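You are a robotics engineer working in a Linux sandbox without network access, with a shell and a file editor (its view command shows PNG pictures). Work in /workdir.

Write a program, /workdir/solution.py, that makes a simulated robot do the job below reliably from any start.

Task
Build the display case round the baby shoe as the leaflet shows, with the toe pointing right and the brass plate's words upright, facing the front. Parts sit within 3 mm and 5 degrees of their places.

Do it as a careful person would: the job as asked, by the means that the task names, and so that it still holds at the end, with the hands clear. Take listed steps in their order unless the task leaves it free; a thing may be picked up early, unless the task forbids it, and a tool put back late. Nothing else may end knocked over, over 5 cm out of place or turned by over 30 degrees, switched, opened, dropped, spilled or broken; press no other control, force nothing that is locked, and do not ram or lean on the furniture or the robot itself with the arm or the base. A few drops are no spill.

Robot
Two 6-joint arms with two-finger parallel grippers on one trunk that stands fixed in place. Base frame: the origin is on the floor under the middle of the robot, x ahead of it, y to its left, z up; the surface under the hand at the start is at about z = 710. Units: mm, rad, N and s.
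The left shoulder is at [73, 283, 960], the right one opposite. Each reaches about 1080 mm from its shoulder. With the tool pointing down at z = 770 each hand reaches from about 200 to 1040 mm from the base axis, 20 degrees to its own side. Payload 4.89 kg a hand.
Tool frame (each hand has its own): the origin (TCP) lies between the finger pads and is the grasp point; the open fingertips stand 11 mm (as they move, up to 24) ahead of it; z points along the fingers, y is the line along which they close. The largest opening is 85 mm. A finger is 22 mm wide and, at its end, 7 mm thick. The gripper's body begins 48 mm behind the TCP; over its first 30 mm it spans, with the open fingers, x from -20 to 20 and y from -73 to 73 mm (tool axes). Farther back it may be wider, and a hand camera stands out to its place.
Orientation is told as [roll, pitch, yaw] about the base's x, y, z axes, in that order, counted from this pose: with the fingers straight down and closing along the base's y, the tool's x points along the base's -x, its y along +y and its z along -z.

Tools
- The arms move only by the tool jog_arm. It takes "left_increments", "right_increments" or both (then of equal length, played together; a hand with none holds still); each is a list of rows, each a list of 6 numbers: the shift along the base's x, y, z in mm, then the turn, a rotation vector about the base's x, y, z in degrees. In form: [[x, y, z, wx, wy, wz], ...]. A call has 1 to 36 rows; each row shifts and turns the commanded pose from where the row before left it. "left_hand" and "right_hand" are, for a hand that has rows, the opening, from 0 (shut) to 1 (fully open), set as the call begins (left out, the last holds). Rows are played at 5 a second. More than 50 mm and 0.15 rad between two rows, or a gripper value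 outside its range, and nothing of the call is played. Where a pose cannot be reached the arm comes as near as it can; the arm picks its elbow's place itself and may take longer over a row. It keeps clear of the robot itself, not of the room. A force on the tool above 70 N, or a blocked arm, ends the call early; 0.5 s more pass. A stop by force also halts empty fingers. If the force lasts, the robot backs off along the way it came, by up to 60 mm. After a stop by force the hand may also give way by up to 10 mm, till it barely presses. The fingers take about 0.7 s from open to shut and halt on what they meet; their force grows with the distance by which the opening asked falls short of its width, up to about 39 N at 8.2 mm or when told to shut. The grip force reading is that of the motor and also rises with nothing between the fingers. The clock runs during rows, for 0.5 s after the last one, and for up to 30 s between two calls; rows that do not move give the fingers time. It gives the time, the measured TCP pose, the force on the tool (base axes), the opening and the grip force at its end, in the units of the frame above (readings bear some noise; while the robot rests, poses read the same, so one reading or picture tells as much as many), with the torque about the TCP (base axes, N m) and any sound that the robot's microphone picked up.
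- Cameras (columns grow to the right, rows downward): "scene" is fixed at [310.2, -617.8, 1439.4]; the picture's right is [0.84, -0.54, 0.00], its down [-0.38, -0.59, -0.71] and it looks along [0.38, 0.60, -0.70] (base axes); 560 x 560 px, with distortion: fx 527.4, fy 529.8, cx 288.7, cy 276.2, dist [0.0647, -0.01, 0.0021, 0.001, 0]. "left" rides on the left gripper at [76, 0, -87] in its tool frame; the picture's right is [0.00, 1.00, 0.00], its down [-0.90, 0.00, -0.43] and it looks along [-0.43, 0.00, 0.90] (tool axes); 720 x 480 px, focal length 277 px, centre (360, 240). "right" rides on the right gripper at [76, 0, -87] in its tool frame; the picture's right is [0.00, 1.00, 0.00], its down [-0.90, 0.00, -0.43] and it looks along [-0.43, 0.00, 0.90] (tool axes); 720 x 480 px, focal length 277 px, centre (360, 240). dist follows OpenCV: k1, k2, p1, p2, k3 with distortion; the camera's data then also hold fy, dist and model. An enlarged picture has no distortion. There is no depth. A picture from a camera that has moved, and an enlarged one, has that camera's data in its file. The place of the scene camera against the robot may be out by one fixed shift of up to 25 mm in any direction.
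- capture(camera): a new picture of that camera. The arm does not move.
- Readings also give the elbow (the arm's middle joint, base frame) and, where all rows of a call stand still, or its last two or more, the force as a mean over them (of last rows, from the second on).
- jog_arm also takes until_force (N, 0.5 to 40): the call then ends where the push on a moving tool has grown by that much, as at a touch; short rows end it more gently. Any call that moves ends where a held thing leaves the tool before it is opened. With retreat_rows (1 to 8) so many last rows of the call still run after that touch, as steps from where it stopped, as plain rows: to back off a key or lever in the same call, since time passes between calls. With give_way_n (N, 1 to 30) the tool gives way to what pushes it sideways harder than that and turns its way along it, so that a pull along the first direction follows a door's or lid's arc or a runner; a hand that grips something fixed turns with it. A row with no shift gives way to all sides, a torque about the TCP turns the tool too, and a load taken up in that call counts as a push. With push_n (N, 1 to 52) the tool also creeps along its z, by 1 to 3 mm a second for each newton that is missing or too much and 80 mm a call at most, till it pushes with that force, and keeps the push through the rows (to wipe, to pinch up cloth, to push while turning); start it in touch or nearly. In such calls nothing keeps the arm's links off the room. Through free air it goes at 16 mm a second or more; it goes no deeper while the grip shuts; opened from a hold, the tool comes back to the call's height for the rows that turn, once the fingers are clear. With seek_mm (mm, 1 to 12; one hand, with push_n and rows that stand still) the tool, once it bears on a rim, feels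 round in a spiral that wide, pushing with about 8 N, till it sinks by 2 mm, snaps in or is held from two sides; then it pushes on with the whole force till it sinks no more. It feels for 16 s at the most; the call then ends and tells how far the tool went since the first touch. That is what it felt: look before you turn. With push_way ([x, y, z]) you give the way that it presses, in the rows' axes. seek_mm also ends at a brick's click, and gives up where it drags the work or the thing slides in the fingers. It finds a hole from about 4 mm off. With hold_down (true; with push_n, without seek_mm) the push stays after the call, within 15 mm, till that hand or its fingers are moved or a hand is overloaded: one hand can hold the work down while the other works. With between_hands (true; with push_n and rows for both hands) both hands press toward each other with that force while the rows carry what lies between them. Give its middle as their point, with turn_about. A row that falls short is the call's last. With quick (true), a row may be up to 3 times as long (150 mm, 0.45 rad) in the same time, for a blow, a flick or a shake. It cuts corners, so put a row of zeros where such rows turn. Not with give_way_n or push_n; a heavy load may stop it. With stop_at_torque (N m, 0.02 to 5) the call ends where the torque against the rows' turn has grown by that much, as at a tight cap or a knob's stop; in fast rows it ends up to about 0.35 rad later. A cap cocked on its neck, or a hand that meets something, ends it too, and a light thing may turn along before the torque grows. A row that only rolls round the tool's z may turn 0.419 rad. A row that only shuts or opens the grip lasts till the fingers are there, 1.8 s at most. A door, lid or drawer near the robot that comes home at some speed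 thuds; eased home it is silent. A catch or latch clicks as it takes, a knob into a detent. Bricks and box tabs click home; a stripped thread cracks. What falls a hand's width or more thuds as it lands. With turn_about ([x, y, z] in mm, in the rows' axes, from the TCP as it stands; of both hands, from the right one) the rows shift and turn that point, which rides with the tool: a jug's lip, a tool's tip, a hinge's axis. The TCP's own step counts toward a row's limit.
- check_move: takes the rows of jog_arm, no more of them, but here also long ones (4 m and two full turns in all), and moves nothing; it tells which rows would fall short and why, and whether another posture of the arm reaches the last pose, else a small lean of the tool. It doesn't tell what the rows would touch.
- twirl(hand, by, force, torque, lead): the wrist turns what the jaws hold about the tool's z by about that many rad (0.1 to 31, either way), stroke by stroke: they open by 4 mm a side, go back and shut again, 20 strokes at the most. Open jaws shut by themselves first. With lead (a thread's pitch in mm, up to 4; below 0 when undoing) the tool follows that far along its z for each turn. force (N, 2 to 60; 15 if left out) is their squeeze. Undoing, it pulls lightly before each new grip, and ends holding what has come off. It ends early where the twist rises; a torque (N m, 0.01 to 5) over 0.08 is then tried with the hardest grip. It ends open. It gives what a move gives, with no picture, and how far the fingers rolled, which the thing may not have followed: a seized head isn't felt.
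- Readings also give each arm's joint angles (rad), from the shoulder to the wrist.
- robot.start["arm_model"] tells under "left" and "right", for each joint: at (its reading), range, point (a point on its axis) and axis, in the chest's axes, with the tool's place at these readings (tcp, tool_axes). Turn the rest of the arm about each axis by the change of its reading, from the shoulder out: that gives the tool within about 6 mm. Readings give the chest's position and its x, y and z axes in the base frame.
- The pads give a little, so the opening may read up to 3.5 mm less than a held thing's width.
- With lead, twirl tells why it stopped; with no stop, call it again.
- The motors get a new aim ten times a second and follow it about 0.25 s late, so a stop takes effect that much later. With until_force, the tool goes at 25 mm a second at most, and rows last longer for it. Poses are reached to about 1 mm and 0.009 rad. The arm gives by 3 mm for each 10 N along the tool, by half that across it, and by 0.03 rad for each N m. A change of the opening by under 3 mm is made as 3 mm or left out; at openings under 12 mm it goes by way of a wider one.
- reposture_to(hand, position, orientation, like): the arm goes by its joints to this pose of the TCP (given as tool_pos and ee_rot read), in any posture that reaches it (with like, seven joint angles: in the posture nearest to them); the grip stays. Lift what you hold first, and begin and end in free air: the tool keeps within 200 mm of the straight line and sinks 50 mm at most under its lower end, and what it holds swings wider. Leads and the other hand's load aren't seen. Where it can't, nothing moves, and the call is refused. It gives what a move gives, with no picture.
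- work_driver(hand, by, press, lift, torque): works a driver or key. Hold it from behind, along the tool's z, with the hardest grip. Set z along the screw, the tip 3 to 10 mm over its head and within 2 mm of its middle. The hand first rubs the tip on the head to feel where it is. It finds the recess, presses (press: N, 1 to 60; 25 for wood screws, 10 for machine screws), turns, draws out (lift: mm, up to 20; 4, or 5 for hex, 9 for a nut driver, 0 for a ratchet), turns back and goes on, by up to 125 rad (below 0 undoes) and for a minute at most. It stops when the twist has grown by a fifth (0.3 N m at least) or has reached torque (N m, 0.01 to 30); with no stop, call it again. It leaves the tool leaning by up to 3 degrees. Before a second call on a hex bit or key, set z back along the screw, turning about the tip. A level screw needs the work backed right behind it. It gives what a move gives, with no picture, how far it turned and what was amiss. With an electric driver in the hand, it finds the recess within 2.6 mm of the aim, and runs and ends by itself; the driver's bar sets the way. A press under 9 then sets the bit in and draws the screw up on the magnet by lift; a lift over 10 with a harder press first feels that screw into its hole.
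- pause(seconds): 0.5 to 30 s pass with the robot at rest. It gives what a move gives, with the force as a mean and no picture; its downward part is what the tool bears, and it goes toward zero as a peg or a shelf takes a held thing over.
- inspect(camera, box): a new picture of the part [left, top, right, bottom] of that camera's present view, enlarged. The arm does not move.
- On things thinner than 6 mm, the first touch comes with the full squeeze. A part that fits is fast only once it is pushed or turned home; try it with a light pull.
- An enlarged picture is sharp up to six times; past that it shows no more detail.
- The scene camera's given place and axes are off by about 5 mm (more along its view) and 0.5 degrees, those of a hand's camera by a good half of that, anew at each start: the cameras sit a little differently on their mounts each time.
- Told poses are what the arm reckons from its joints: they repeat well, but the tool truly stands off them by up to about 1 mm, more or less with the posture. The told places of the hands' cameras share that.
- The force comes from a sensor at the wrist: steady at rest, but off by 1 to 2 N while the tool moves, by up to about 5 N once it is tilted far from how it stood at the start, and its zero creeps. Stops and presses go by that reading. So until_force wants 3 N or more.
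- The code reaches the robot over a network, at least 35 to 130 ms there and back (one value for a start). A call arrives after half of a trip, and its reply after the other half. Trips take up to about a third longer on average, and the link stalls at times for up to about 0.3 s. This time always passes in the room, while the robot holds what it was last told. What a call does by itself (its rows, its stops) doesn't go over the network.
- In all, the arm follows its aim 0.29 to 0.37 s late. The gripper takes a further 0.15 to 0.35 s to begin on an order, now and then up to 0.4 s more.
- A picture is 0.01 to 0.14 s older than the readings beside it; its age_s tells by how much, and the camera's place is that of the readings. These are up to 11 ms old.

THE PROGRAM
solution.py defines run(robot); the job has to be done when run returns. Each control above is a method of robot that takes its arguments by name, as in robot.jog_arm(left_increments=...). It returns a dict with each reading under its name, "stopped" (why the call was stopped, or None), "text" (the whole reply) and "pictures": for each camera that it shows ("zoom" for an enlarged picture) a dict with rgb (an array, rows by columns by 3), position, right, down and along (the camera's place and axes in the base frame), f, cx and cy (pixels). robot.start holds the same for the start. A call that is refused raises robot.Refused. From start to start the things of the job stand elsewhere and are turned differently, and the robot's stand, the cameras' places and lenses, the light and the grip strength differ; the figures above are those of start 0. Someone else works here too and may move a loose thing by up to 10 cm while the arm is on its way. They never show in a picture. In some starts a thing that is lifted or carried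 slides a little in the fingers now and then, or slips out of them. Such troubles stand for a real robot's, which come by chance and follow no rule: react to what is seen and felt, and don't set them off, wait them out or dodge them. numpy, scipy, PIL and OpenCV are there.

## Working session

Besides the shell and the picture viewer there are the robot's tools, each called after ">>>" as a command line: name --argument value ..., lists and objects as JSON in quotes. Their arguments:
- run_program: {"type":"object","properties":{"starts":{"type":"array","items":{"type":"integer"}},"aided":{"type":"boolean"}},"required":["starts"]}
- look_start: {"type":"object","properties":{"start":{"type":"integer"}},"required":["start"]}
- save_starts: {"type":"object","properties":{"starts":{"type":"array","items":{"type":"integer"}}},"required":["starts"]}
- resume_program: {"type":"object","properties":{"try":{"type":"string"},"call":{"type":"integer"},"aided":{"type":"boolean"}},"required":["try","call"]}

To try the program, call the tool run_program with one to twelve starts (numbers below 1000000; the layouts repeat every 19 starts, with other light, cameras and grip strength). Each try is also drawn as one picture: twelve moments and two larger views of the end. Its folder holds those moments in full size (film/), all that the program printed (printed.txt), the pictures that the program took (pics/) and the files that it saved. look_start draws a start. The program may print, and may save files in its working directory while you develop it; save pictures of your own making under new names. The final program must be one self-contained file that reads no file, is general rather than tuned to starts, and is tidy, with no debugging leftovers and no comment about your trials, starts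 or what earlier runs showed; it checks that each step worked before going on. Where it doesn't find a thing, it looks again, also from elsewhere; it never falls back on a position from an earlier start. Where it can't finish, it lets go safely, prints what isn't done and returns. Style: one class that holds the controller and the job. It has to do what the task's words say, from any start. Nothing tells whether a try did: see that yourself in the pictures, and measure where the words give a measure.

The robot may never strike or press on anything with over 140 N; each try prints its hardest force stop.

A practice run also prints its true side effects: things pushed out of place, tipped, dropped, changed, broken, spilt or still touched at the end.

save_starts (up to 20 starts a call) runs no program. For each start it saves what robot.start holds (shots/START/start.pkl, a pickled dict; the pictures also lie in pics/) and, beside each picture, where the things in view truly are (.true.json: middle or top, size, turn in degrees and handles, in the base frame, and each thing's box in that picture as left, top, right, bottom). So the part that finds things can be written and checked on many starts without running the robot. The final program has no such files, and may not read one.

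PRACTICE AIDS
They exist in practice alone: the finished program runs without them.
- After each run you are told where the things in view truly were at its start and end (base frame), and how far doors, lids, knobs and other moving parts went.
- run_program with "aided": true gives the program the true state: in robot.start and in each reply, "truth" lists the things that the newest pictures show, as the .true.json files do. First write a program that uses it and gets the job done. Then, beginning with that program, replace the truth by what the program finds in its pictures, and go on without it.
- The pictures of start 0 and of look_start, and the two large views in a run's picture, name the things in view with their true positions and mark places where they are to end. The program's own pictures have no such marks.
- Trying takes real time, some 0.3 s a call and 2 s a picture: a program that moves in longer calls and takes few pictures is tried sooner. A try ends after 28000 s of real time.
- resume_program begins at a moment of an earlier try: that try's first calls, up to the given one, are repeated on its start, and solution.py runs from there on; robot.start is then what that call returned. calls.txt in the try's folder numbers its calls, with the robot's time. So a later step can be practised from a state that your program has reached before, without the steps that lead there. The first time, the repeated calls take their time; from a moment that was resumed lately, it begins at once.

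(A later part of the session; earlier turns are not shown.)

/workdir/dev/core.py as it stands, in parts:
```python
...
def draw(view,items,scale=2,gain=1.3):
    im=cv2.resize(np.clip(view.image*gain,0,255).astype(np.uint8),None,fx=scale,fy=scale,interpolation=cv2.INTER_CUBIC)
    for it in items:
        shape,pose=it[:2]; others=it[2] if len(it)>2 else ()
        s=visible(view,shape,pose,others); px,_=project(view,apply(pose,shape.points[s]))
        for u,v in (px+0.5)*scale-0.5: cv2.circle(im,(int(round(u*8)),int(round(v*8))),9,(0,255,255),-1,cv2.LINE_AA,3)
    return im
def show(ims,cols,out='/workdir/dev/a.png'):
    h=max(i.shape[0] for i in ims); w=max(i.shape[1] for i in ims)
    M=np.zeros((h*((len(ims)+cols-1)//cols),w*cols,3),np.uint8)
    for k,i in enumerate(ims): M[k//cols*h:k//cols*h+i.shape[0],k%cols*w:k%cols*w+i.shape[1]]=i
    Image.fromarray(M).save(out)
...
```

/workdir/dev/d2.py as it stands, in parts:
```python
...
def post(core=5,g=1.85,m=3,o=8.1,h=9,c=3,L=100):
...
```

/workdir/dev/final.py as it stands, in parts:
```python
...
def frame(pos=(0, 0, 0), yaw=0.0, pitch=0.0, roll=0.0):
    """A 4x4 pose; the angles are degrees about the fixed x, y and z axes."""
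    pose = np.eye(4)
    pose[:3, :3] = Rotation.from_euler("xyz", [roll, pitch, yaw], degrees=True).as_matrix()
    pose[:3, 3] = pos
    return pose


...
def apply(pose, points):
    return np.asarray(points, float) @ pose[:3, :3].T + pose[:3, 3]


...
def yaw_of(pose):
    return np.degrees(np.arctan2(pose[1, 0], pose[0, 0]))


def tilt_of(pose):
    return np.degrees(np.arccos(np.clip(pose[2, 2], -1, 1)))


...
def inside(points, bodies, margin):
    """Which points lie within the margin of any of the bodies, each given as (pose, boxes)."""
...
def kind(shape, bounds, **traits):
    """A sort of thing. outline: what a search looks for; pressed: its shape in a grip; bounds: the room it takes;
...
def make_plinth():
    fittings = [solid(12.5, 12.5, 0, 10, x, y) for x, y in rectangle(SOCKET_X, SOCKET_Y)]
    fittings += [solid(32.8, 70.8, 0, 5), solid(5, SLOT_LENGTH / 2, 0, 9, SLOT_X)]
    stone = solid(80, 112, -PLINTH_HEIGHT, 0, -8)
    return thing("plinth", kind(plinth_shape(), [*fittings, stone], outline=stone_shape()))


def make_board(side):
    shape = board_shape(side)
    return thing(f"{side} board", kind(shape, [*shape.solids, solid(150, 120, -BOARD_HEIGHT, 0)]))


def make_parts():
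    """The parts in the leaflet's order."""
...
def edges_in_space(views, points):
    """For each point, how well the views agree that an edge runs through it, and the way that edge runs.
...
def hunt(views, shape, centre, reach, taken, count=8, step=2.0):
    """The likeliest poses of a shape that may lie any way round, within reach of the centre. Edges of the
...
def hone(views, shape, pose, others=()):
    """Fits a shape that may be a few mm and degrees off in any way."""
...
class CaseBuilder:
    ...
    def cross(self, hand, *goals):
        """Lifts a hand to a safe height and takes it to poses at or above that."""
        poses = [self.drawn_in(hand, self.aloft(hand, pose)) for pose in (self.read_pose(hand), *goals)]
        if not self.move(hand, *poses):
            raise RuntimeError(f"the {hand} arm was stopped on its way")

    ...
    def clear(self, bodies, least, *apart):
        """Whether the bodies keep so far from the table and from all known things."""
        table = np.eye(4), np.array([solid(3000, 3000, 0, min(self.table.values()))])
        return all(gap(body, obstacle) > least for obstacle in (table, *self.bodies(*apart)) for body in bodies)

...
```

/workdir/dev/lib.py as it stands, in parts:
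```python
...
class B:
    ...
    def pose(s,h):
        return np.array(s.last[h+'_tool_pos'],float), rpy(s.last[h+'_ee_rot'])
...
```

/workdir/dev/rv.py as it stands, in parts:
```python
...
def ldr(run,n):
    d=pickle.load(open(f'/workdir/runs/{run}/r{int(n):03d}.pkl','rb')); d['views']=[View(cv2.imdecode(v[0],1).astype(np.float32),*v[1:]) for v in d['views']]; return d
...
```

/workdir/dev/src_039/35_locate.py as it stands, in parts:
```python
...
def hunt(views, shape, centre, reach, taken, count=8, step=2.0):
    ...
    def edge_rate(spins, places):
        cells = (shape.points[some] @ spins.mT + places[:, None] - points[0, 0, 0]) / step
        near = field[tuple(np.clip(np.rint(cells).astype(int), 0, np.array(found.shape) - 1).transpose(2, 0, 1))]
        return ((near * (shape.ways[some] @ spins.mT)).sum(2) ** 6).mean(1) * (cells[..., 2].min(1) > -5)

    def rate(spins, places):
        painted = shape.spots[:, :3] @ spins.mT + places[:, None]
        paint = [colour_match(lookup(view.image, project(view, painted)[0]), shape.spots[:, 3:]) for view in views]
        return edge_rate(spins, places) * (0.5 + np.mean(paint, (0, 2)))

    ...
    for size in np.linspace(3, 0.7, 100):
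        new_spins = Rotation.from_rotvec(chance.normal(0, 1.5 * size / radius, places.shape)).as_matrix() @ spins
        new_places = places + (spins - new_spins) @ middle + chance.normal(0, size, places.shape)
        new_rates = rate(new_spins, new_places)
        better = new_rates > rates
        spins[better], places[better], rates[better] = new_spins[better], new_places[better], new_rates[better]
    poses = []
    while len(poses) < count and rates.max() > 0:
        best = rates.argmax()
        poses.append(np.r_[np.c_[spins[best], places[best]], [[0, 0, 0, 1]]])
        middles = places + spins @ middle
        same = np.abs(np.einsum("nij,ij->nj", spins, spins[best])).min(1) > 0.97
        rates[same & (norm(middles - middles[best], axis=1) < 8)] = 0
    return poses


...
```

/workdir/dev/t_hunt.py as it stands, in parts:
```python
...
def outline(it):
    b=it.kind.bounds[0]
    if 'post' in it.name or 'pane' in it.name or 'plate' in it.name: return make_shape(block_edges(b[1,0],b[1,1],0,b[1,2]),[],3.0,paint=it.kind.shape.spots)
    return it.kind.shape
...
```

```bash
cd /workdir && cat dev/rv.py; cat dev/t_state.py; ls dev; sed -n 1,200p dev/log.py; grep -n "" runs/038_start340/log.txt | tail -60 | cut -c1-220
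```

```text
"""rv.py rundir n:k ... : views of a round"""
from core import *
def ldr(run,n):
    d=pickle.load(open(f'/workdir/runs/{run}/r{int(n):03d}.pkl','rb')); d['views']=[View(cv2.imdecode(v[0],1).astype(np.float32),*v[1:]) for v in d['views']]; return d
if __name__=='__main__':
    ims=[]
    for a in sys.argv[2:]:
        n,k=a.split(':'); v=ldr(sys.argv[1],n)['views'][int(k)]; im=draw(v,[],1,1.25); cv2.putText(im,a,(5,20),0,.7,(255,255,0),2); ims.append(im)
    if len(ims)>4: ims=[cv2.resize(i,None,fx=.7,fy=.7,interpolation=cv2.INTER_AREA) for i in ims]
    show(ims,3 if len(ims)>4 else min(2,len(ims)))
from t_plan import *
def load(run,call):
    S=pickle.load(open(f'/workdir/runs/{run}/state{call}.pkl','rb')); b=setup(0)
    b.robot.start={**b.robot.start,**S['start']}; vars(b).update(S['st']); N={t.name:t for t in b.things}
    for n,d in S['things'].items(): vars(N[n]).update(d)
    if S['held']: b.held=SimpleNamespace(**{**S['held'],'part':N[S['held']['part']],'grip':Grip(*S['held']['grip'])})
    return b,N
def P(p): return '[%.1f %.1f %.1f | y%.1f t%.1f]'%(*p[:3,3],yaw_of(p),tilt_of(p))
X_left0.pkl
_e.py
_rs.py
_t.py
_t2.py
_x.py
a.png
b.png
c.png
collect.py
collect2.py
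core.py
d.png
d10.py
d11.py
d12.py
d13.py
d2.py
d3.py
d4.py
d5.py
d6.py
d7.py
d8.py
d9.py
d_plinth.py
drops.py
ed.py
final.py
fits
inject.py
inject2.py
kin.py
leaf4.png
lib.py
log.py
m_left_0.png
m_left_1.png
m_right_0.png
m_right_1.png
m_scene_0.png
m_scene_1.png
mk.sh
mont.py
ov.py
rs.sh
rv.py
s_3.py
s_4.py
s_rest.py
s_x.py
shoe1.py
shoe2.py
side_pose.pkl
slips.py
sm.py
sr.py
src_025
src_029
src_033
src_034
src_037
src_038
src_039
src_old
t_cal.py
t_crop.py
t_grips.py
t_hunt.py
t_plan.py
t_posts.py
t_rescue.py
t_search.py
t_shoe.py
t_state.py
t_true.py
tr.py
util.py


import sys, pickle, traceback, time as _time
from PIL import Image
np.set_printoptions(suppress=True,linewidth=220,precision=2)
_t0=[]; CAP=4500
_L=open('log.txt','w'); _n=[0]
def L(*a): print(*a,file=_L,flush=True)
def P(p): return '[%.1f %.1f %.1f | y%.1f t%.1f]'%(*p[:3,3],yaw_of(p),tilt_of(p))
def D(p): return delta_of(p)*[1,1,1,57.3,57.3,57.3]
_conv=CaseBuilder.convincing
def conv(self,view,item,fit,others):
    ok=_conv(self,view,item,fit,others); _n[0]+=1; sh=item.kind.shape
    L(f'  #{_n[0]} {"ok " if ok else "BAD"} {item.name} s={fit.support:.2f} n={fit.count} p={paint_match(view,sh,fit.pose,others):.2f}',P(fit.pose), '' if item.pose is None else np.round(D(inv(item.pose)@fit.pose),1))
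    pickle.dump((cv2.imencode('.jpg',np.clip(view.image+.5,0,255).astype(np.uint8),[1,97])[1],*view[1:],item.name,fit.pose,item.pose,others,None if self.held is None else self.held.pose),open(f'v{_n[0]:03d}.pkl','wb'))
    return ok
CaseBuilder.convincing=conv
_play=CaseBuilder.play
def play(self,hand,rows,**o):
    r=_play(self,hand,rows,**o); g=self.reading
    if not r or 'until_force' in o or any('hand' in k for k in o) or 'push_n' in o:
        L(f'    c{_c[0]} t={g["time_s"]:.0f} {hand[0]} d={np.sum(rows,0)[:3]} at',P(self.read_pose(hand)),'F',g[hand+'_contact_force'],'w',g[hand+'_grip_width'],*[f'{k}={v:.2f}' for k,v in o.items() if 'hand' in k],('STOP '+str(g['stopped']).replace('the force on the tool changed by as much as was asked','touch').replace('stopped in ','').split('; the commanded')[0][:130]) if not r else '')
    for k in g:
        if k.startswith(hand+' hand '): L('    KEY',k,g[k])
    if 'sound' in g['text'] or 'heard' in g['text']: L('    SOUND',[l for l in g['text'].split('\n') if 'sound' in l or 'heard' in l])
    return r
CaseBuilder.play=play
def trace(name,fmt=lambda self,a,r:''):
    f=getattr(CaseBuilder,name)
    def g(self,*a,**k):
        L(f'> {name}',*[x.name if hasattr(x,'name') else x for x in a if isinstance(x,(str,SimpleNamespace))],f'c{_c[0]}')
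        try: r=f(self,*a,**k)
        except RuntimeError as e: L(f'! {name}: {e}'); raise
        s=fmt(self,a,r)
        if s: L(f'< {name}',s)
        return r
    setattr(CaseBuilder,name,g)
for n in ('install','find','pull_plinth','line_up','review','empty_hand','slide_board','set_down','rescue','survey','measure_askew','follow_loose'):
    if hasattr(CaseBuilder,n): trace(n)
trace('calibrate',lambda s,a,r:f'{D(s.lens_offset[a[0]])} {P(s.plinth.pose)}')
_refine=refine; _last=[None]
def refine(*a,**k):
    _last[0]=_refine(*a,**k); return _last[0]
def TP(name):
    """true pose of a thing's origin (tilt ignored)"""
    for t in _T:
        if t['name']==name: yield frame(t['centre'],t['yaw']+90),t['tilt']
_sh=CaseBuilder.sight_held
def sh(self,hand):
    try: v,p=_sh(self,hand); return v,p
    finally:
        f=_last[0]; m=shifted(self.held.part.place,[0,0,self.held.part.kind.entry]); L(f'  guides {hand[0]} s={f.support:.2f} n={f.count}',np.round(D(inv(self.plinth.pose@m)@f.pose@m),2)[[0,1,2,5]])
CaseBuilder.sight_held=sh
def true_miss(self,part,tag):
    if not _T: return
    self.robot.capture(camera='scene'); pl=[p for t in _T if 'plinth' in t['name'] for p,_ in TP(t['name'])]
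    if not pl: return
    seat=pl[0]@frame((8,0,0))@part.place; c=corners_of(self.held_pose() if self.held else part.pose,part.kind.bounds).mean(0)
    t=min(_T,key=lambda t:norm(np.array(t.get('centre',[0,0,0]))-c)); d=D(inv(seat)@frame(t['centre'],t['yaw']+90))
    L('  TRUE',tag,t['name'],d[:3],'yaw %.1f'%wrap(d[5],90),'tilt',t['tilt'])
_ha=CaseBuilder.hover_at
def ha(self,pose):
    r=_ha(self,pose); L('  hover miss',self.held_miss(pose)); true_miss(self,self.held.part,'hover'); return r
CaseBuilder.hover_at=ha
_lg=CaseBuilder.let_go
def lg(self):
    p=self.held.part
    if p is self.shoe: true_miss(self,p,'down')
    _lg(self); true_miss(self,p,'free')
CaseBuilder.let_go=lg
trace('insert',lambda s,a,r:f'{r} {s.held_miss(a[0])}')
trace('check',lambda s,a,r:f'{a[1].name} {min((D(inv(s.plinth.pose@a[1].place@t)@a[1].pose) for t in a[1].kind.turns),key=norm)}')
_c=[0]
trace('plan_rescue',lambda s,a,r:'NONE' if r is None else f'{r.hand} cost {r.cost:.1f} rank {r.grip.rank:.1f} skew {tilt_of(inv(r.grip.pose)@r.grip.approach):.0f} hand {P(r.start@r.grip.approach)} -> {P(r.end@r.grip.pose)} part {P(r.end)}')
_step=CaseBuilder.step
def snapshot(self):
    st={k:v for k,v in vars(self).items() if k in('mounts','lens_offset','table','unsurveyed','failed_grips','slid_from')}
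    held=None if self.held is None else {**vars(self.held),'part':self.held.part.name,'grip':tuple(self.held.grip)}
    pickle.dump(dict(st=st,lens={h:{k:self.lens[h][k] for k in('f','cx','cy')} for h in SIDE},things={t.name:{k:v for k,v in vars(t).items() if k in('pose','lost','fitted')} for t in self.things},
        held=held,doubtful=[t.name for t in self.doubtful],start={k:self.robot.start[k] for k in('chest position','arm_model')},call=_c[0]),open(f'state{_c[0]}.pkl','wb'))
def step(self):
    snapshot(self)
    try: return _step(self)
    except Exception as e: L(f'!! c{_c[0]} {e}'); raise
CaseBuilder.step=step
_lr=CaseBuilder.look_round
def lr(self,*a):
    V=_lr(self,*a); _n[0]+=1; L(f'  round #{_n[0]} {len(V)} views c{_c[0]}')
    pickle.dump(dict(views=[(cv2.imencode('.jpg',np.clip(v.image+.5,0,255).astype(np.uint8),[1,97])[1],*v[1:]) for v in V],things={t.name:t.pose for t in self.known()},points=a[0],truth=list(_T)),open(f'r{_n[0]:03d}.pkl','wb')); return V
CaseBuilder.look_round=lr
_hone=hone
def hone(views,shape,pose,others=()):
    f=_hone(views,shape,pose,others)
    if f.support>0.65 or sys._getframe(1).f_code.co_name in('follow_loose','measure_askew'): L(sys._getframe(1).f_code.co_name[:3],f'   hone s={f.support:.3f} n={f.count} p={np.mean([paint_match(v,shape,f.pose,others) for v in views]):.2f}',P(f.pose))
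    return f
trace('locate',lambda s,a,r:f'{r} {P(a[0].pose) if r else ""} fitted={a[0].fitted}')
def revive(robot,blob):
    import base64; S=pickle.loads(base64.b64decode(blob)); robot=Count(robot)
    pic=dict(position=[0,0,0],right=[1,0,0],down=[0,1,0],along=[0,0,1],rgb=np.zeros((480,720,3)))
    robot.start={**robot.start,**S['start'],'pictures':{h:{**S['lens'][h],**pic} for h in SIDE}}
    b=CaseBuilder(robot); vars(b).update(S['st']); _c[0]=S['call']; N={t.name:t for t in b.things}
    for n,d in S['things'].items(): vars(N[n]).update(d)
    b.doubtful=[N[n] for n in S['doubtful']]
    if S['held']: b.held=SimpleNamespace(**{**S['held'],'part':N[S['held']['part']],'grip':Grip(*S['held']['grip'])})
    return b
_T=[]
def TR(name): return [(t['centre'],t['yaw']+90,t['tilt']) for t in _T if t['name']==name]
class Count:
    def __init__(s,r): s.r=r; s.start=r.start; s.Refused=r.Refused
    def __getattr__(s,n):
        def f(**k):
            _t0.append(_time.time())
            if _t0[-1]-_t0[0]>CAP: raise TimeoutError('dev cap')
            _c[0]+=1; r=getattr(s.r,n)(**k)
            if 'truth' in r and r['truth']: _T[:]=r['truth']['things'] if isinstance(r['truth'],dict) else r['truth']
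            return r
        return f
_run=run
def run(robot):
    t=_time.time()
    try: _run(Count(robot))
    except Exception: L(traceback.format_exc()); print(traceback.format_exc()[-150:])
    L('real',_time.time()-t)
752:<ge    hone s=0.922 n=269 p=0.52 [800.8 44.0 832.4 | y-5.6 t172.9]
753:<ge    hone s=0.940 n=166 p=0.64 [799.4 32.6 734.4 | y-8.3 t6.9]
754:< locate False  fitted=False
755:> locate back left post c893
756:    c895 t=1855 l d=[0. 0. 0.] at [860.3 66.3 973.7 | y-99.5 t20.1] F [1.3, -0.4, 0.4] w 85.1 left_hand=1.00 
757:  round #191 6 views c906
758:> follow_loose c906
759:fol    hone s=0.971 n=735 p=0.77 [748.1 -62.7 752.0 | y-10.3 t0.1]
760:fol    hone s=0.935 n=1665 p=0.75 [799.3 32.7 734.6 | y85.3 t6.7]
761:<ge    hone s=0.825 n=388 p=0.60 [800.0 43.8 834.0 | y85.1 t175.2]
762:<ge    hone s=0.824 n=17 p=0.76 [800.0 43.6 831.3 | y-178.6 t173.8]
763:<ge    hone s=0.837 n=172 p=0.63 [798.6 31.0 725.9 | y84.5 t7.8]
764:<ge    hone s=0.660 n=683 p=0.73 [800.0 33.4 734.5 | y-52.1 t6.6]
765:<ge    hone s=0.747 n=446 p=0.65 [801.1 44.2 827.3 | y37.5 t173.4]
766:<ge    hone s=0.905 n=588 p=0.68 [798.8 32.9 734.6 | y-5.7 t6.5]
767:< locate False  fitted=False
768:> locate back left post c906
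769:    c908 t=1896 l d=[0. 0. 0.] at [630.2 65.6 973.6 | y-100.1 t20.0] F [1.7, -0.5, -0.1] w 85.1 left_hand=1.00 
770:!! c914 dev cap
771:Traceback (most recent call last):
772:  File "solution.py", line 1876, in run
773:    try: _run(Count(robot))
774:         ~~~~^^^^^^^^^^^^^^
775:  File "solution.py", line 1755, in run
776:    CaseBuilder(robot).build()
777:    ~~~~~~~~~~~~~~~~~~~~~~~~^^
778:  File "solution.py", line 1731, in build
779:    if self.step():
780:       ~~~~~~~~~^^
781:  File "solution.py", line 1838, in step
782:    try: return _step(self)
783:                ~~~~~^^^^^^
784:  File "solution.py", line 1711, in step
785:    self.find(min(lost, key=lambda item: item.kind.glazed))
786:    ~~~~~~~~~^^^^^^^^^^^^^^^^^^^^^^^^^^^^^^^^^^^^^^^^^^^^^^
787:  File "solution.py", line 1787, in g
788:    try: r=f(self,*a,**k)
789:           ~^^^^^^^^^^^^^
790:  File "solution.py", line 1132, in find
791:    if self.locate(item, centre):
792:       ~~~~~~~~~~~^^^^^^^^^^^^^^
793:  File "solution.py", line 1787, in g
794:    try: r=f(self,*a,**k)
795:           ~^^^^^^^^^^^^^
796:  File "solution.py", line 1098, in locate
797:    wide = self.look_round(table_patch(centre, 135, 70), 330)
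798:  File "solution.py", line 1843, in lr
799:    V=_lr(self,*a); _n[0]+=1; L(f'  round #{_n[0]} {len(V)} views c{_c[0]}')
800:  File "solution.py", line 1000, in look_round
801:    views.append(self.look(hand, points))
802:                 ~~~~~~~~~^^^^^^^^^^^^^^
803:  File "solution.py", line 973, in look
804:    picture = self.robot.inspect(camera=hand, box=[int(v) for v in (*corner, *(corner + span))])["pictures"]["zoom"]
805:              ~~~~~~~~~~~~~~~~~~^^^^^^^^^^^^^^^^^^^^^^^^^^^^^^^^^^^^^^^^^^^^^^^^^^^^^^^^^^^^^^^^
806:  File "solution.py", line 1868, in f
807:    if _t0[-1]-_t0[0]>CAP: raise TimeoutError('dev cap')
808:                           ^^^^^^^^^^^^^^^^^^^^^^^^^^^^^
809:TimeoutError: dev cap
810:
811:real 4502.38082742691
```

```bash
cd /workdir && sed -n 690,754p runs/038_start340/log.txt | cut -c1-200; ls runs/038_start340/r*.pkl; cd dev && python rv.py 038_start340 191:0 191:1 191:2 191:3 191:4 191:5
```

```text
  #177 ok  brass plate s=0.87 n=77 p=0.59 [664.5 -42.7 732.6 | y-4.7 t0.0] [ 0.2  0.3 -0.6  0.   0.   0.3]
  #178 BAD baby shoe s=0.30 n=156 p=0.53 [745.2 -54.4 753.4 | y-3.3 t0.1] [ 2.8 -3.3  0.  -0.  -0.   2.9]
  #179 BAD back right post s=0.09 n=290 p=0.07 [786.6 -141.4 735.7 | y-7.7 t0.1] [ 2.5  1.7  0.4 -0.   0.  -2.3]
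  #180 BAD back left post s=0.32 n=282 p=0.69 [799.1 35.6 735.6 | y-4.0 t0.3] [-1.2  3.7  0.7 -0.1 -0.   1.3]
  #181 ok  front right post s=0.95 n=277 p=0.57 [684.0 -133.9 735.5 | y-4.7 t0.1] [-0.   0.  -0.5  0.  -0.  -0.1]
  #182 ok  front left post s=0.93 n=264 p=0.45 [699.0 41.4 735.0 | y-5.1 t0.0] [-1.3 -0.2 -0.9 -0.   0.1  0. ]
  #183 ok  long pane s=1.00 n=218 p=0.50 [691.5 -46.3 734.8 | y-4.9 t0.1] [-0.8  0.   0.1 -0.   0.1  0.6]
> find baby shoe c805
> locate baby shoe c805
    c807 t=1603 r d=[0. 0. 0.] at [753.6 -118.3 975.4 | y100.3 t20.0] F [-1.0, 0.0, -0.9] w 85.1 right_hand=1.00 
  round #184 6 views c818
> follow_loose c818
<ge    hone s=0.976 n=821 p=0.49 [747.4 -62.6 751.9 | y-10.3 t0.5]
<ge    hone s=0.786 n=810 p=0.47 [748.8 -60.9 754.1 | y-10.4 t12.3]
<ge    hone s=0.729 n=817 p=0.49 [743.9 -61.9 755.0 | y-4.2 t3.6]
<ge    hone s=0.979 n=820 p=0.49 [747.3 -62.5 752.0 | y-10.5 t0.4]
    c820 t=1640 r d=[0. 0. 0.] at [754.6 -113.7 980.8 | y99.9 t20.0] F [-0.5, -0.5, -1.6] w 85.1 right_hand=1.00 
  round #185 6 views c831
loc    hone s=0.936 n=847 p=0.49 [747.4 -62.2 751.8 | y-10.4 t0.3]
< locate True [747.4 -62.2 751.8 | y-10.4 t0.3] fitted=False
> find back right post c831
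> locate back right post c831
    c833 t=1664 r d=[0. 0. 0.] at [793.6 -210.0 976.6 | y100.0 t19.8] F [-1.3, 0.0, -0.8] w 85.1 right_hand=1.00 
  round #186 6 views c844
> follow_loose c844
fol    hone s=0.946 n=816 p=0.50 [747.6 -62.1 752.0 | y-10.4 t0.2]
<ge    hone s=0.892 n=381 p=0.68 [684.5 -133.9 834.8 | y84.8 t179.6]
< locate False  fitted=False
> locate back right post c844
    c846 t=1706 r d=[0. 0. 0.] at [860.2 -305.7 975.3 | y99.8 t20.0] F [-0.4, 0.5, -1.7] w 85.1 right_hand=1.00 
  round #187 6 views c857
> follow_loose c857
< locate False  fitted=False
> locate back right post c857
    c860 t=1752 l d=[0. 0. 0.] at [860.9 66.1 974.5 | y-99.8 t20.0] F [1.5, -0.3, 0.4] w 85.1 left_hand=1.00 
  round #188 6 views c871
> follow_loose c871
fol    hone s=0.963 n=754 p=0.77 [748.2 -62.6 752.2 | y-10.4 t0.3]
<ge    hone s=0.941 n=1678 p=0.73 [799.1 32.7 734.8 | y-94.3 t6.7]
<ge    hone s=0.850 n=1719 p=0.72 [800.1 44.3 834.3 | y-4.5 t175.6]
<ge    hone s=0.935 n=1609 p=0.73 [800.2 44.4 834.1 | y85.7 t173.3]
<ge    hone s=0.941 n=1680 p=0.73 [799.1 32.7 734.8 | y-4.3 t6.7]
<ge    hone s=0.941 n=1678 p=0.73 [799.1 32.7 734.8 | y-94.3 t6.7]
<ge    hone s=0.942 n=1678 p=0.73 [799.1 32.7 734.8 | y85.7 t6.8]
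<ge    hone s=0.662 n=1476 p=0.63 [804.5 32.9 732.0 | y-124.5 t7.0]
    c873 t=1795 l d=[0. 0. 0.] at [807.9 89.3 988.3 | y-99.8 t20.1] F [1.4, -0.6, 0.1] w 85.1 left_hand=1.00 
  round #189 5 views c882
loc    hone s=0.938 n=1416 p=0.71 [799.4 32.7 734.8 | y85.4 t6.7]
loc    hone s=0.897 n=1353 p=0.71 [800.4 44.3 834.1 | y85.4 t173.3]
< locate True [799.4 32.7 734.8 | y85.4 t6.7] fitted=False
> find back left post c882
> locate back left post c882
    c884 t=1816 l d=[0. 0. 0.] at [810.7 96.3 974.3 | y-100.0 t20.2] F [1.6, -0.8, -0.2] w 85.1 left_hand=1.00 
  round #190 5 views c893
> follow_loose c893
fol    hone s=0.983 n=717 p=0.71 [748.2 -62.6 752.2 | y-10.2 t0.1]
fol    hone s=0.957 n=1385 p=0.75 [799.6 33.1 734.8 | y85.4 t6.5]
fol    hone s=0.990 n=912 p=0.50 [739.8 151.5 717.9 | y-1.7 t0.2]
<ge    hone s=0.674 n=1109 p=0.58 [797.7 46.5 835.4 | y152.3 t173.3]
<ge    hone s=0.655 n=727 p=0.55 [796.2 34.4 729.0 | y-28.3 t6.4]
<ge    hone s=1.000 n=68 p=0.63 [800.8 45.0 832.0 | y82.4 t172.5]
<ge    hone s=0.656 n=692 p=0.68 [799.1 34.7 734.9 | y-61.7 t6.3]
<ge    hone s=0.922 n=269 p=0.52 [800.8 44.0 832.4 | y-5.6 t172.9]
<ge    hone s=0.940 n=166 p=0.64 [799.4 32.6 734.4 | y-8.3 t6.9]
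< locate False  fitted=False
runs/038_start340/r043.pkl
runs/038_start340/r044.pkl
runs/038_start340/r060.pkl
runs/038_start340/r061.pkl
runs/038_start340/r108.pkl
runs/038_start340/r109.pkl
runs/038_start340/r125.pkl
runs/038_start340/r126.pkl
runs/038_start340/r127.pkl
runs/038_start340/r128.pkl
runs/038_start340/r131.pkl
runs/038_start340/r132.pkl
runs/038_start340/r150.pkl
runs/038_start340/r151.pkl
runs/038_start340/r168.pkl
runs/038_start340/r169.pkl
runs/038_start340/r184.pkl
runs/038_start340/r185.pkl
runs/038_start340/r186.pkl
runs/038_start340/r187.pkl
runs/038_start340/r188.pkl
runs/038_start340/r189.pkl
runs/038_start340/r190.pkl
runs/038_start340/r191.pkl
```

View /workdir/dev/a.png

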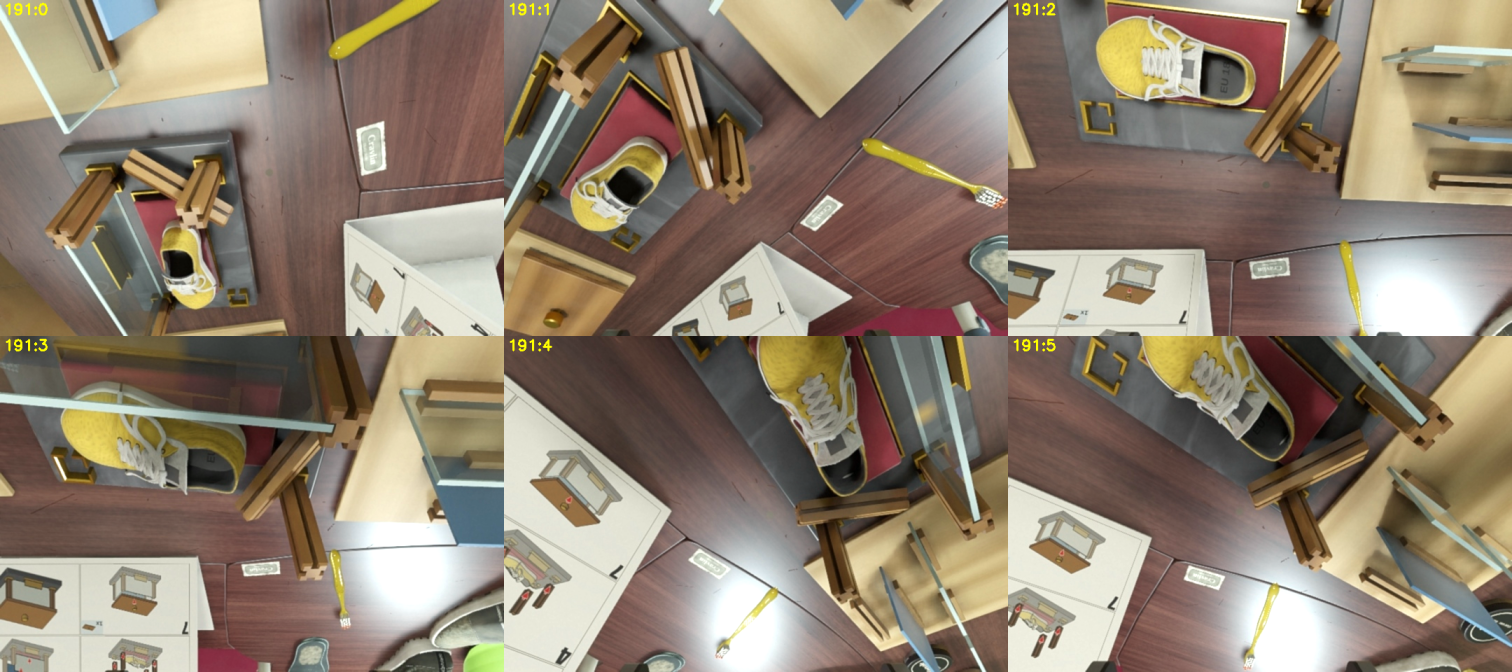

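```bash
cd /workdir/dev && cat core.py | head -40; cat > _t.py <<'E'
from rv import *
import time
def P(p): return '[%.1f %.1f %.1f | y%.1f t%.1f]'%(*p[:3,3],yaw_of(p),tilt_of(p))
allp={t.name:t for t in [make_plinth(),make_board('left'),make_board('right'),*make_parts()]}
for n in (190,191):
    d=ldr('038_start340',n); V=d['views']; post=allp['back left post']
    bodies=[(p,allp[k].kind.bounds) for k,p in d['things'].items()]; scr=[(p,allp[k].kind.shape.solids) for k,p in d['things'].items()]
    c=np.mean(d['points'],0)
    t=time.time(); G=hunt(V,post.kind.outline,c,170,bodies,24); print(n,time.time()-t)
    for g in G:
        f=hone(V,post.kind.shape,g,scr); print(P(g),'->',P(f.pose),round(f.support,2),f.count)
E
python _t.py
```

```text
import glob,sys
sys.path.insert(0,'/workdir/dev')
from util import load, Image, pickle, json
for _f in sorted(glob.glob('/workdir/src/[0-3]*.py')): exec(compile(open(_f).read(),_f,'exec'))
def mkview(pic,X=np.eye(4),screens=()):
    T=np.eye(4); T[:3,:3]=Rotation.from_matrix(np.stack([pic['right'],pic['down'],pic['along']],1)).as_matrix(); T[:3,3]=pic['position']
    return View(cv2.GaussianBlur(pic['rgb'].astype(np.float32),(0,0),0.7),T@X,pic['f'],np.array([pic['cx'],pic['cy']])-0.5,list(screens))
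def draw(view,items,scale=2,gain=1.3):
    im=cv2.resize(np.clip(view.image*gain,0,255).astype(np.uint8),None,fx=scale,fy=scale,interpolation=cv2.INTER_CUBIC)
    for it in items:
        shape,pose=it[:2]; others=it[2] if len(it)>2 else ()
        s=visible(view,shape,pose,others); px,_=project(view,apply(pose,shape.points[s]))
        for u,v in (px+0.5)*scale-0.5: cv2.circle(im,(int(round(u*8)),int(round(v*8))),9,(0,255,255),-1,cv2.LINE_AA,3)
    return im
def show(ims,cols,out='/workdir/dev/a.png'):
    h=max(i.shape[0] for i in ims); w=max(i.shape[1] for i in ims)
    M=np.zeros((h*((len(ims)+cols-1)//cols),w*cols,3),np.uint8)
    for k,i in enumerate(ims): M[k//cols*h:k//cols*h+i.shape[0],k%cols*w:k%cols*w+i.shape[1]]=i
    Image.fromarray(M).save(out)
def fitdims(build,dims,free,views,poses,sig,iters=6,gate=(3,2.5,2,1.5,1.2,1.2)):
    """joint refinement of dimensions and per-view poses"""
    dims=dict(dims); poses=list(poses)
    for g in gate:
        shape=build(**dims); A=[];b=[]
        n=len(free)+6*len(views)
        for k,(v,T) in enumerate(zip(views,poses)):
            seen=visible(v,shape,T); reach=int(2*g)+2
            st,J=edge_profiles(v,shape,T,seen,reach)
            l,m,r=st[:,:-2],st[:,1:-1],st[:,2:]
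            off=(np.arange(1,4*reach)+np.clip(.5*(l-r)/np.minimum(l-2*m+r,-1e-9),-.5,.5))/2-reach
            me=((m>=l)&(m>r))*m**2/(m**2+.08**2)*np.exp(-.5*(off/g)**2)
            be=np.arange(len(me)),me.argmax(1); w=me[be]; miss=off[be]
            px=project(v,apply(T,shape.points[seen]))[0]; al=project(v,apply(T,shape.points[seen]+.5*shape.ways[seen]))[0]-px; al/=np.linalg.norm(al,axis=1,keepdims=True); ac=al[:,::-1]*[-1,1]
            row=np.zeros((len(w),n))
            for j,f in enumerate(free):
                d=dict(dims); d[f]+=1e-6; s2=build(**d)
                if len(s2.points)!=len(shape.points): d[f]-=2e-6; s2=build(**d); sg=-1
                else: sg=1
                row[:,j]=sg*((project(v,apply(T,s2.points[seen]))[0]-px)*ac).sum(1)/1e-6
            row[:,len(free)+6*k:len(free)+6*k+6]=J
190 10.406707525253296
[800.5 43.6 833.2 | y51.1 t173.3] -> [804.4 46.2 834.3 | y56.9 t173.5] 0.66 801
[801.7 43.7 827.7 | y138.5 t172.2] -> [797.6 45.9 832.4 | y151.9 t173.7] 0.69 876
[799.2 42.7 837.3 | y133.5 t174.1] -> [797.7 46.4 835.4 | y151.9 t173.5] 0.67 1104
[802.7 32.3 725.6 | y47.1 t5.6] -> [805.3 35.6 728.8 | y49.4 t5.3] 0.63 452
[803.1 28.5 716.2 | y54.1 t7.5] -> [802.7 32.6 717.8 | y55.9 t6.8] 0.72 356
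[801.1 42.8 842.0 | y49.7 t174.7] -> [800.4 44.1 832.5 | y84.0 t173.1] 0.83 131
[800.1 44.6 828.2 | y-150.3 t172.2] -> [804.4 43.5 829.1 | y-131.7 t172.9] 0.64 376
[813.0 45.7 723.1 | y-127.8 t6.0] -> [802.7 32.9 717.7 | y-123.9 t6.5] 0.7 364
[798.6 45.3 846.2 | y136.0 t172.6] -> [797.3 40.9 845.7 | y128.5 t175.6] 0.57 1088
[802.0 43.0 827.6 | y8.9 t174.7] -> [800.9 44.1 826.5 | y-6.2 t173.5] 0.91 57
[805.2 33.7 728.6 | y-78.7 t6.8] -> [799.1 33.0 727.2 | y-64.3 t6.5] 0.7 454
[795.5 30.8 731.7 | y119.1 t8.2] -> [799.7 33.9 732.5 | y115.9 t6.1] 0.69 526
[801.6 33.3 738.7 | y-147.1 t6.6] -> [799.6 32.6 733.1 | y-147.3 t5.7] 0.65 518
[802.6 46.8 834.5 | y10.7 t171.2] -> [800.6 43.3 832.2 | y-5.2 t176.0] 0.83 411
[800.5 41.0 818.3 | y137.0 t175.8] -> [797.5 44.4 820.7 | y151.4 t173.8] 0.68 669
[813.0 35.8 736.7 | y-81.3 t9.2] -> [799.7 31.9 735.0 | y-96.1 t7.2] 0.96 105
[813.4 56.1 820.1 | y-39.2 t173.2] -> [804.6 42.9 812.5 | y-38.6 t177.5] 0.58 366
[813.7 33.7 719.2 | y12.1 t9.0] -> [802.3 33.3 718.7 | y22.8 t5.3] 0.68 400
[800.9 30.2 723.4 | y118.5 t8.3] -> [799.0 33.3 727.3 | y116.1 t6.4] 0.66 459
[803.5 47.5 821.7 | y92.5 t170.0] -> [799.6 41.7 816.0 | y85.6 t174.9] 0.82 246
[802.9 27.7 725.0 | y64.4 t9.5] -> [799.2 31.8 725.7 | y83.2 t6.4] 0.91 87
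[803.2 45.0 813.7 | y90.4 t169.6] -> [799.1 41.4 814.7 | y108.7 t172.8] 0.59 376
[797.3 41.8 837.3 | y116.7 t171.9] -> [799.1 45.7 833.3 | y113.7 t172.6] 0.69 601
[699.7 44.2 739.8 | y45.9 t3.9] -> [696.3 44.2 736.4 | y43.2 t3.6] 0.52 840
191 11.282140493392944
[800.5 44.0 833.7 | y62.7 t174.7] -> [800.0 43.5 829.6 | y86.0 t174.2] 0.8 295
[799.6 44.2 837.4 | y159.4 t174.0] -> [800.9 43.4 832.3 | y176.9 t173.9] 0.83 23
[800.6 43.8 828.6 | y159.7 t173.5] -> [799.9 43.2 828.7 | y175.7 t174.0] 0.81 376
[802.4 34.7 737.7 | y-54.4 t6.5] -> [800.3 33.3 733.8 | y-52.1 t6.5] 0.67 648
[798.9 45.9 845.8 | y64.1 t174.2] -> [800.1 44.7 833.7 | y85.0 t172.1] 0.87 544
[797.2 34.8 738.7 | y-36.5 t5.4] -> [797.0 34.1 735.9 | y-36.5 t6.5] 0.69 1055
[799.4 42.4 846.4 | y159.7 t176.2] -> [800.5 44.1 833.9 | y175.2 t172.6] 0.77 856
[797.6 30.1 730.3 | y144.5 t9.0] -> [796.9 33.1 727.7 | y143.8 t6.3] 0.72 580
[797.2 41.3 825.3 | y35.2 t174.0] -> [797.8 42.4 824.9 | y49.7 t175.1] 0.69 531
[800.8 46.5 833.7 | y34.3 t171.4] -> [801.4 44.5 826.4 | y37.4 t173.0] 0.75 446
[807.6 49.4 729.1 | y-23.0 t6.3] -> [800.9 40.1 725.1 | y-37.5 t3.7] 0.6 497
[807.8 58.3 815.4 | y-24.2 t174.8] -> [800.6 46.6 819.7 | y-34.5 t175.5] 0.57 472
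[800.3 41.9 822.5 | y73.5 t176.2] -> [799.8 42.1 820.6 | y85.4 t174.1] 0.85 234
[799.4 40.8 816.4 | y31.2 t174.6] -> [801.0 43.0 818.8 | y37.7 t173.7] 0.76 400
[807.8 51.0 730.5 | y-115.6 t5.3] -> [802.5 37.3 726.3 | y-121.8 t6.6] 0.51 455
[808.7 49.5 716.5 | y-116.6 t4.9] -> [803.0 40.8 722.5 | y-114.3 t3.1] 0.65 467
[933.9 -121.5 792.0 | y165.2 t134.8] -> [936.9 -118.5 789.7 | y167.1 t134.3] 0.45 1761
[799.0 46.8 820.8 | y50.9 t173.3] -> [797.6 43.9 822.0 | y56.7 t175.1] 0.69 594
[938.0 -118.1 787.5 | y59.8 t132.1] -> [944.1 -122.7 781.4 | y61.5 t136.1] 0.52 1848
[805.1 34.7 721.5 | y-50.2 t6.1] -> [805.6 34.0 720.1 | y-54.9 t6.5] 0.64 551
[797.9 45.0 841.7 | y47.6 t174.7] -> [797.8 45.5 839.5 | y54.3 t173.8] 0.64 1116
[806.6 39.5 721.2 | y-7.3 t2.6] -> [800.2 31.0 720.3 | y-2.5 t6.9] 0.93 28
[943.7 -124.1 779.3 | y57.8 t132.9] -> [950.6 -128.7 772.8 | y59.4 t135.8] 0.54 1838
[806.3 59.6 838.5 | y-25.3 t174.9] -> [800.0 47.8 832.2 | y-32.7 t176.5] 0.55 733
```

```bash
cd /workdir/dev && cat t_hunt.py | head -40; cat > _t.py <<'E'
from rv import *
import time,inspect
def P(p): return '[%.1f %.1f %.1f | y%.1f t%.1f]'%(*p[:3,3],yaw_of(p),tilt_of(p))
allp={t.name:t for t in [make_plinth(),make_board('left'),make_board('right'),*make_parts()]}
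src=open('/workdir/src/35_locate.py').read()
src=src.replace("return edge_rate(spins, places) * (0.5 + np.mean(paint, (0, 2)))","free = 1 - inside(painted.reshape(-1, 3), taken, -1.0).reshape(len(places), -1).mean(1)\n        return edge_rate(spins, places) * (0.5 + np.mean(paint, (0, 2))) * ~inside(places + spins @ shape.points.mean(0), taken, 3.0)")
src=src.replace("        best = rates.argmax()\n","        best = rates.argmax(); R.append(rates[best])\n")
R=[]
exec(src)
for n in (190,191):
    d=ldr('038_start340',n); V=d['views']; post=allp['back left post']
    bodies=[(p,allp[k].kind.bounds) for k,p in d['things'].items()]; scr=[(p,allp[k].kind.shape.solids) for k,p in d['things'].items()]
    c=np.mean(d['points'],0); R.clear()
    t=time.time(); G=hunt(V,post.kind.outline,c,170,bodies,16); print(n,time.time()-t)
    for g,r in zip(G,R):
        f=hone(V,post.kind.shape,g,scr); print(round(r,2),P(g),'->',P(f.pose),round(f.support,2),f.count)
E
python _t.py
```

```text
from drops import *
import time
ITEMS={t.name:t for t in [make_plinth(),make_board(),*make_parts()]}
def outline(it):
    b=it.kind.bounds[0]
    if 'post' in it.name or 'pane' in it.name or 'plate' in it.name: return make_shape(block_edges(b[1,0],b[1,1],0,b[1,2]),[],3.0,paint=it.kind.shape.spots)
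    return it.kind.shape
TN={'post':'corner post','right pane':'short pane','left pane':'short pane','lid':'case lid'}
def true_of(d):
    nm=next((v for k,v in TN.items() if k in d['name']),d['name'])
    kn=[apply(p,ITEMS[n].kind.bounds[0].mean(0)) for n,p in d['things'].items() if ITEMS[n].kind is ITEMS[d['name']].kind]
    return [t for t in d['truth'] if t['name']==nm and all(norm(np.array(t['centre'])-k)>6 for k in kn)]
def one(p):
    d=lddrop(p); it=ITEMS[d['name']]; V=d['views']; t0=time.time(); DEBUG.clear()
    taken=[(q,ITEMS[n].kind.bounds) for n,q in d['things'].items()]
    others=[(q,ITEMS[n].kind.shape.solids) for n,q in d['things'].items() if n!='pane board']
    poses=hunt(V,outline(it),d['where'][:3,3],170,taken,8); t1=time.time()
    fits=[hone(V,it.kind.shape,q,others) for q in poses]
    mid=corners_of(np.eye(4),it.kind.bounds).mean(0); T=true_of(d); R=[]
    for k,f in enumerate(fits):
        t=min(T,key=lambda t:norm(apply(f.pose,mid)-t['centre'])) if T else dict(centre=[0,0,0],tilt=0)
        R.append((f.support,f.count,np.mean([paint_match(v,it.kind.shape,f.pose,others) for v in V]),norm(apply(f.pose,mid)-t['centre']),tilt_of(f.pose),t.get('tilt',0),k,DEBUG[k]))
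    o=sorted(range(len(R)),key=lambda k:-R[k][0]); pickle.dump((fits,R),open('/workdir/dev/fits/'+d['id']+'.pkl','wb'))
    b=R[o[0]]; w=next((R[k] for k in o if R[k][3]>5),None)
    return f"{d['id']:24s} {t1-t0:.0f}+{time.time()-t1:.0f}s best s%.2f n%d p%.2f e%.1f t%.0f/%d k%d r%.2f"%b+('' if w is None else ' | wrong s%.2f n%d p%.2f e%.0f'%w[:4])
if __name__=='__main__':
    import multiprocessing as mp,os; os.makedirs('fits',exist_ok=True)
    with mp.Pool(2) as pool:
        for r in pool.imap(one,alldrops(*sys.argv[1:])): print(r,flush=True)
190 14.50872015953064
0.51 [811.2 53.9 810.1 | y-38.4 t173.9] -> [808.0 37.9 798.6 | y-19.5 t178.6] 0.5 313
0.48 [814.5 44.6 724.5 | y-130.3 t6.4] -> [805.9 37.3 723.1 | y-131.5 t3.5] 0.61 397
0.47 [812.2 55.1 820.2 | y-34.2 t174.2] -> [809.3 50.5 814.0 | y-26.3 t173.8] 0.49 499
0.46 [812.4 42.4 708.2 | y-129.6 t7.0] -> [807.2 38.5 704.8 | y-120.2 t3.0] 0.66 277
0.45 [799.8 44.4 820.6 | y98.6 t164.1] -> [799.0 42.5 816.2 | y113.1 t171.3] 0.62 391
0.45 [812.8 57.7 832.8 | y-36.3 t173.7] -> [809.0 55.6 833.2 | y-14.9 t172.7] 0.48 874
0.44 [805.2 43.8 805.6 | y93.4 t170.2] -> [799.6 42.1 814.5 | y108.2 t171.6] 0.6 381
0.43 [802.4 40.3 809.0 | y17.2 t163.3] -> [798.9 40.8 801.5 | y24.1 t169.1] 0.62 357
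0.42 [826.1 39.4 724.4 | y7.3 t14.9] -> [812.5 33.9 715.8 | y23.5 t9.3] 0.58 405
0.42 [820.3 33.0 714.8 | y-10.9 t8.8] -> [809.0 33.4 716.8 | y-14.5 t7.7] 0.6 495
0.41 [713.6 54.8 740.3 | y-150.0 t0.8] -> [705.3 45.1 734.0 | y-145.6 t0.6] 0.6 872
0.41 [812.8 46.4 742.3 | y-126.3 t7.8] -> [810.4 35.5 741.6 | y-97.3 t7.5] 0.43 921
0.41 [804.4 39.5 811.8 | y103.5 t165.3] -> [794.5 36.0 811.4 | y126.4 t168.1] 0.59 536
0.4 [711.1 55.4 845.3 | y-52.8 t179.2] -> [705.9 44.7 842.6 | y-45.6 t176.5] 0.55 1177
0.4 [811.0 54.1 815.9 | y-128.5 t173.7] -> [807.4 37.8 810.4 | y-108.9 t177.7] 0.52 393
0.4 [806.3 44.3 816.1 | y69.2 t168.5] -> [802.6 40.2 811.4 | y55.3 t173.2] 0.63 313
191 14.953672170639038
0.56 [808.0 60.0 822.3 | y-21.9 t173.5] -> [804.5 49.7 818.8 | y-12.4 t173.7] 0.64 479
0.53 [809.4 46.8 722.2 | y-116.0 t8.1] -> [804.1 38.4 719.1 | y-102.9 t6.5] 0.66 482
0.53 [937.2 -122.5 789.0 | y167.4 t134.6] -> [945.8 -122.2 779.2 | y163.9 t133.3] 0.48 1765
0.52 [935.8 -121.7 788.1 | y62.4 t133.2] -> [938.7 -129.2 785.7 | y59.6 t134.9] 0.47 1836
0.52 [943.2 -125.3 780.6 | y57.6 t133.7] -> [950.7 -127.2 773.0 | y56.0 t133.8] 0.52 1763
0.52 [807.7 48.6 712.6 | y-27.0 t5.0] -> [805.2 48.2 709.8 | y-26.3 t5.3] 0.47 706
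0.52 [807.7 49.6 733.2 | y157.7 t6.1] -> [806.7 40.8 733.2 | y170.1 t4.7] 0.62 538
0.52 [808.8 61.8 832.4 | y-116.4 t173.2] -> [799.8 46.6 831.0 | y-110.6 t176.7] 0.63 556
0.51 [807.6 63.3 841.8 | y-24.8 t172.3] -> [800.9 47.7 834.6 | y-40.4 t176.4] 0.56 1032
0.51 [994.7 -177.7 710.9 | y-19.0 t47.1] -> [995.5 -181.3 702.0 | y-15.9 t44.6] 0.53 1890
0.5 [984.5 -166.4 725.8 | y-119.1 t46.8] -> [982.4 -170.2 724.8 | y-119.2 t46.2] 0.44 1844
0.49 [983.2 -169.0 725.9 | y-12.4 t47.0] -> [985.6 -164.1 723.1 | y-15.3 t44.8] 0.47 1838
0.48 [808.2 48.5 709.4 | y-115.0 t5.4] -> [805.5 47.3 709.0 | y-118.7 t5.3] 0.47 684
0.48 [805.0 61.1 843.2 | y-110.8 t174.4] -> [799.7 47.2 838.2 | y-110.9 t176.1] 0.59 1081
0.48 [988.5 -163.7 718.1 | y59.9 t42.1] -> [994.4 -164.2 716.2 | y65.9 t44.3] 0.49 1790
0.47 [811.3 47.1 705.7 | y-41.0 t7.1] -> [804.5 48.0 708.8 | y-26.1 t5.4] 0.47 695
```

```bash
cd /workdir/dev && cat > _t.py <<'E'
from rv import *
import time,inspect
def P(p): return '[%.1f %.1f %.1f | y%.1f t%.1f]'%(*p[:3,3],yaw_of(p),tilt_of(p))
allp={t.name:t for t in [make_plinth(),make_board('left'),make_board('right'),*make_parts()]}
d=ldr('038_start340',191); V=d['views']; post=allp['back left post']
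bodies=[(p,allp[k].kind.bounds) for k,p in d['things'].items()]; scr=[(p,allp[k].kind.shape.solids) for k,p in d['things'].items()]
def tri(obs):
    A=np.zeros((3,3)); b=np.zeros(3)
    for k,px in obs:
        v=V[k]; r=v.pose[:3,:3]@np.r_[(np.array(px)-v.centre)/v.f,1]; r/=norm(r); M=np.eye(3)-np.outer(r,r); A+=M; b+=M@v.pose[:3,3]
    return np.linalg.solve(A,b)
a=tri([(2,(457,67)),(0,(190,229)),(4,(566,237))]); b=tri([(2,(357,217)),(0,(321,307)),(4,(423,256))]); print(a,b,norm(a-b))
z=(b-a)/norm(b-a); x=np.cross(z,[0,0,1]); x/=norm(x); T=np.eye(4); T[:3,:3]=np.c_[x,np.cross(z,x),z]; T[:3,3]=(a+b)/2-50*z
F=[hone(V,post.kind.shape,T@frame(yaw=y),scr) for y in range(0,90,15)]
for f in F: print(P(f.pose),f.support,f.count)
f=max(F,key=lambda f:f.support); pickle.dump(f.pose,open('_p.pkl','wb'))
pts=apply(f.pose,post.kind.outline.points)
G=pts[:,None,None]+np.array(list(product((-2,0,2),repeat=3)))[None,:,None]
s,w=edges_in_space(V,G); print(np.round(s.max((1,2))/len(V),2))
show([draw(v,[(post.kind.shape,f.pose,scr)],1) for v in V],3)
E
python _t.py
```

```text
[734.33  55.42 745.45] [807.58  -0.99 763.91] 94.28561215727636
[735.1 60.7 746.3 | y-127.2 t79.0] 0.6981008513425017 1527
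[732.0 56.8 746.3 | y-118.2 t79.7] 0.930117501546073 1617
[732.0 56.8 746.3 | y-118.2 t79.7] 0.9288806431663574 1617
[732.0 56.8 746.3 | y-118.2 t79.7] 0.9294990723562152 1617
[732.0 56.8 746.3 | y-118.2 t79.7] 0.9294990723562152 1617
[732.0 56.8 746.3 | y-118.2 t79.7] 0.9294990723562152 1617
[0.75 0.63 0.49 0.47 0.51 0.53 0.49 0.48 0.46 0.44 0.22 0.32 0.42 0.45 0.45 0.6  0.74 0.67 0.74 0.75 0.74 0.79 0.78 0.83 0.82 0.61 0.61 0.64 0.51 0.48 0.5  0.52 0.6  0.62 0.57 0.58 0.58 0.61 0.58
 0.6  0.61 0.71 0.7  0.69 0.71 0.83 0.78 0.76 0.78 0.66 0.66 0.7  0.65 0.65 0.78 0.89 0.91 0.88 0.89 0.87 0.87 0.87 0.86 0.82 0.66 0.47 0.47 0.53 0.57 0.61 0.67 0.71 0.67 0.68 0.6  0.83 0.86 0.86
 0.86 0.85 0.79 0.57 0.57 0.51 0.85 0.87 0.83 0.79 0.7  0.64 0.69 0.67 0.81 0.88 0.9  0.87 0.84 0.74 0.6  0.56 0.53 0.56 0.57 0.66 0.56 0.64 0.64 0.47 0.46 0.54 0.58 0.57 0.59 0.55 0.3  0.48 0.42
 0.3  0.36 0.37 0.38 0.54 0.37 0.64 0.66 0.59 0.67 0.65 0.5  0.44 0.43 0.45 0.52 0.56 0.52 0.53 0.5  0.51 0.52 0.63 0.49 0.66 0.69 0.65 0.5  0.47 0.63 0.73 0.64 0.69 0.81 0.81 0.79 0.73 0.73 0.91
 0.93 0.94 0.93 0.91 0.9  0.86 0.88 0.87 0.7  0.72 0.76 0.69 0.67 0.49 0.69 0.84 0.62 0.74 0.83 0.81 0.83 0.81 0.8  0.66]
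```

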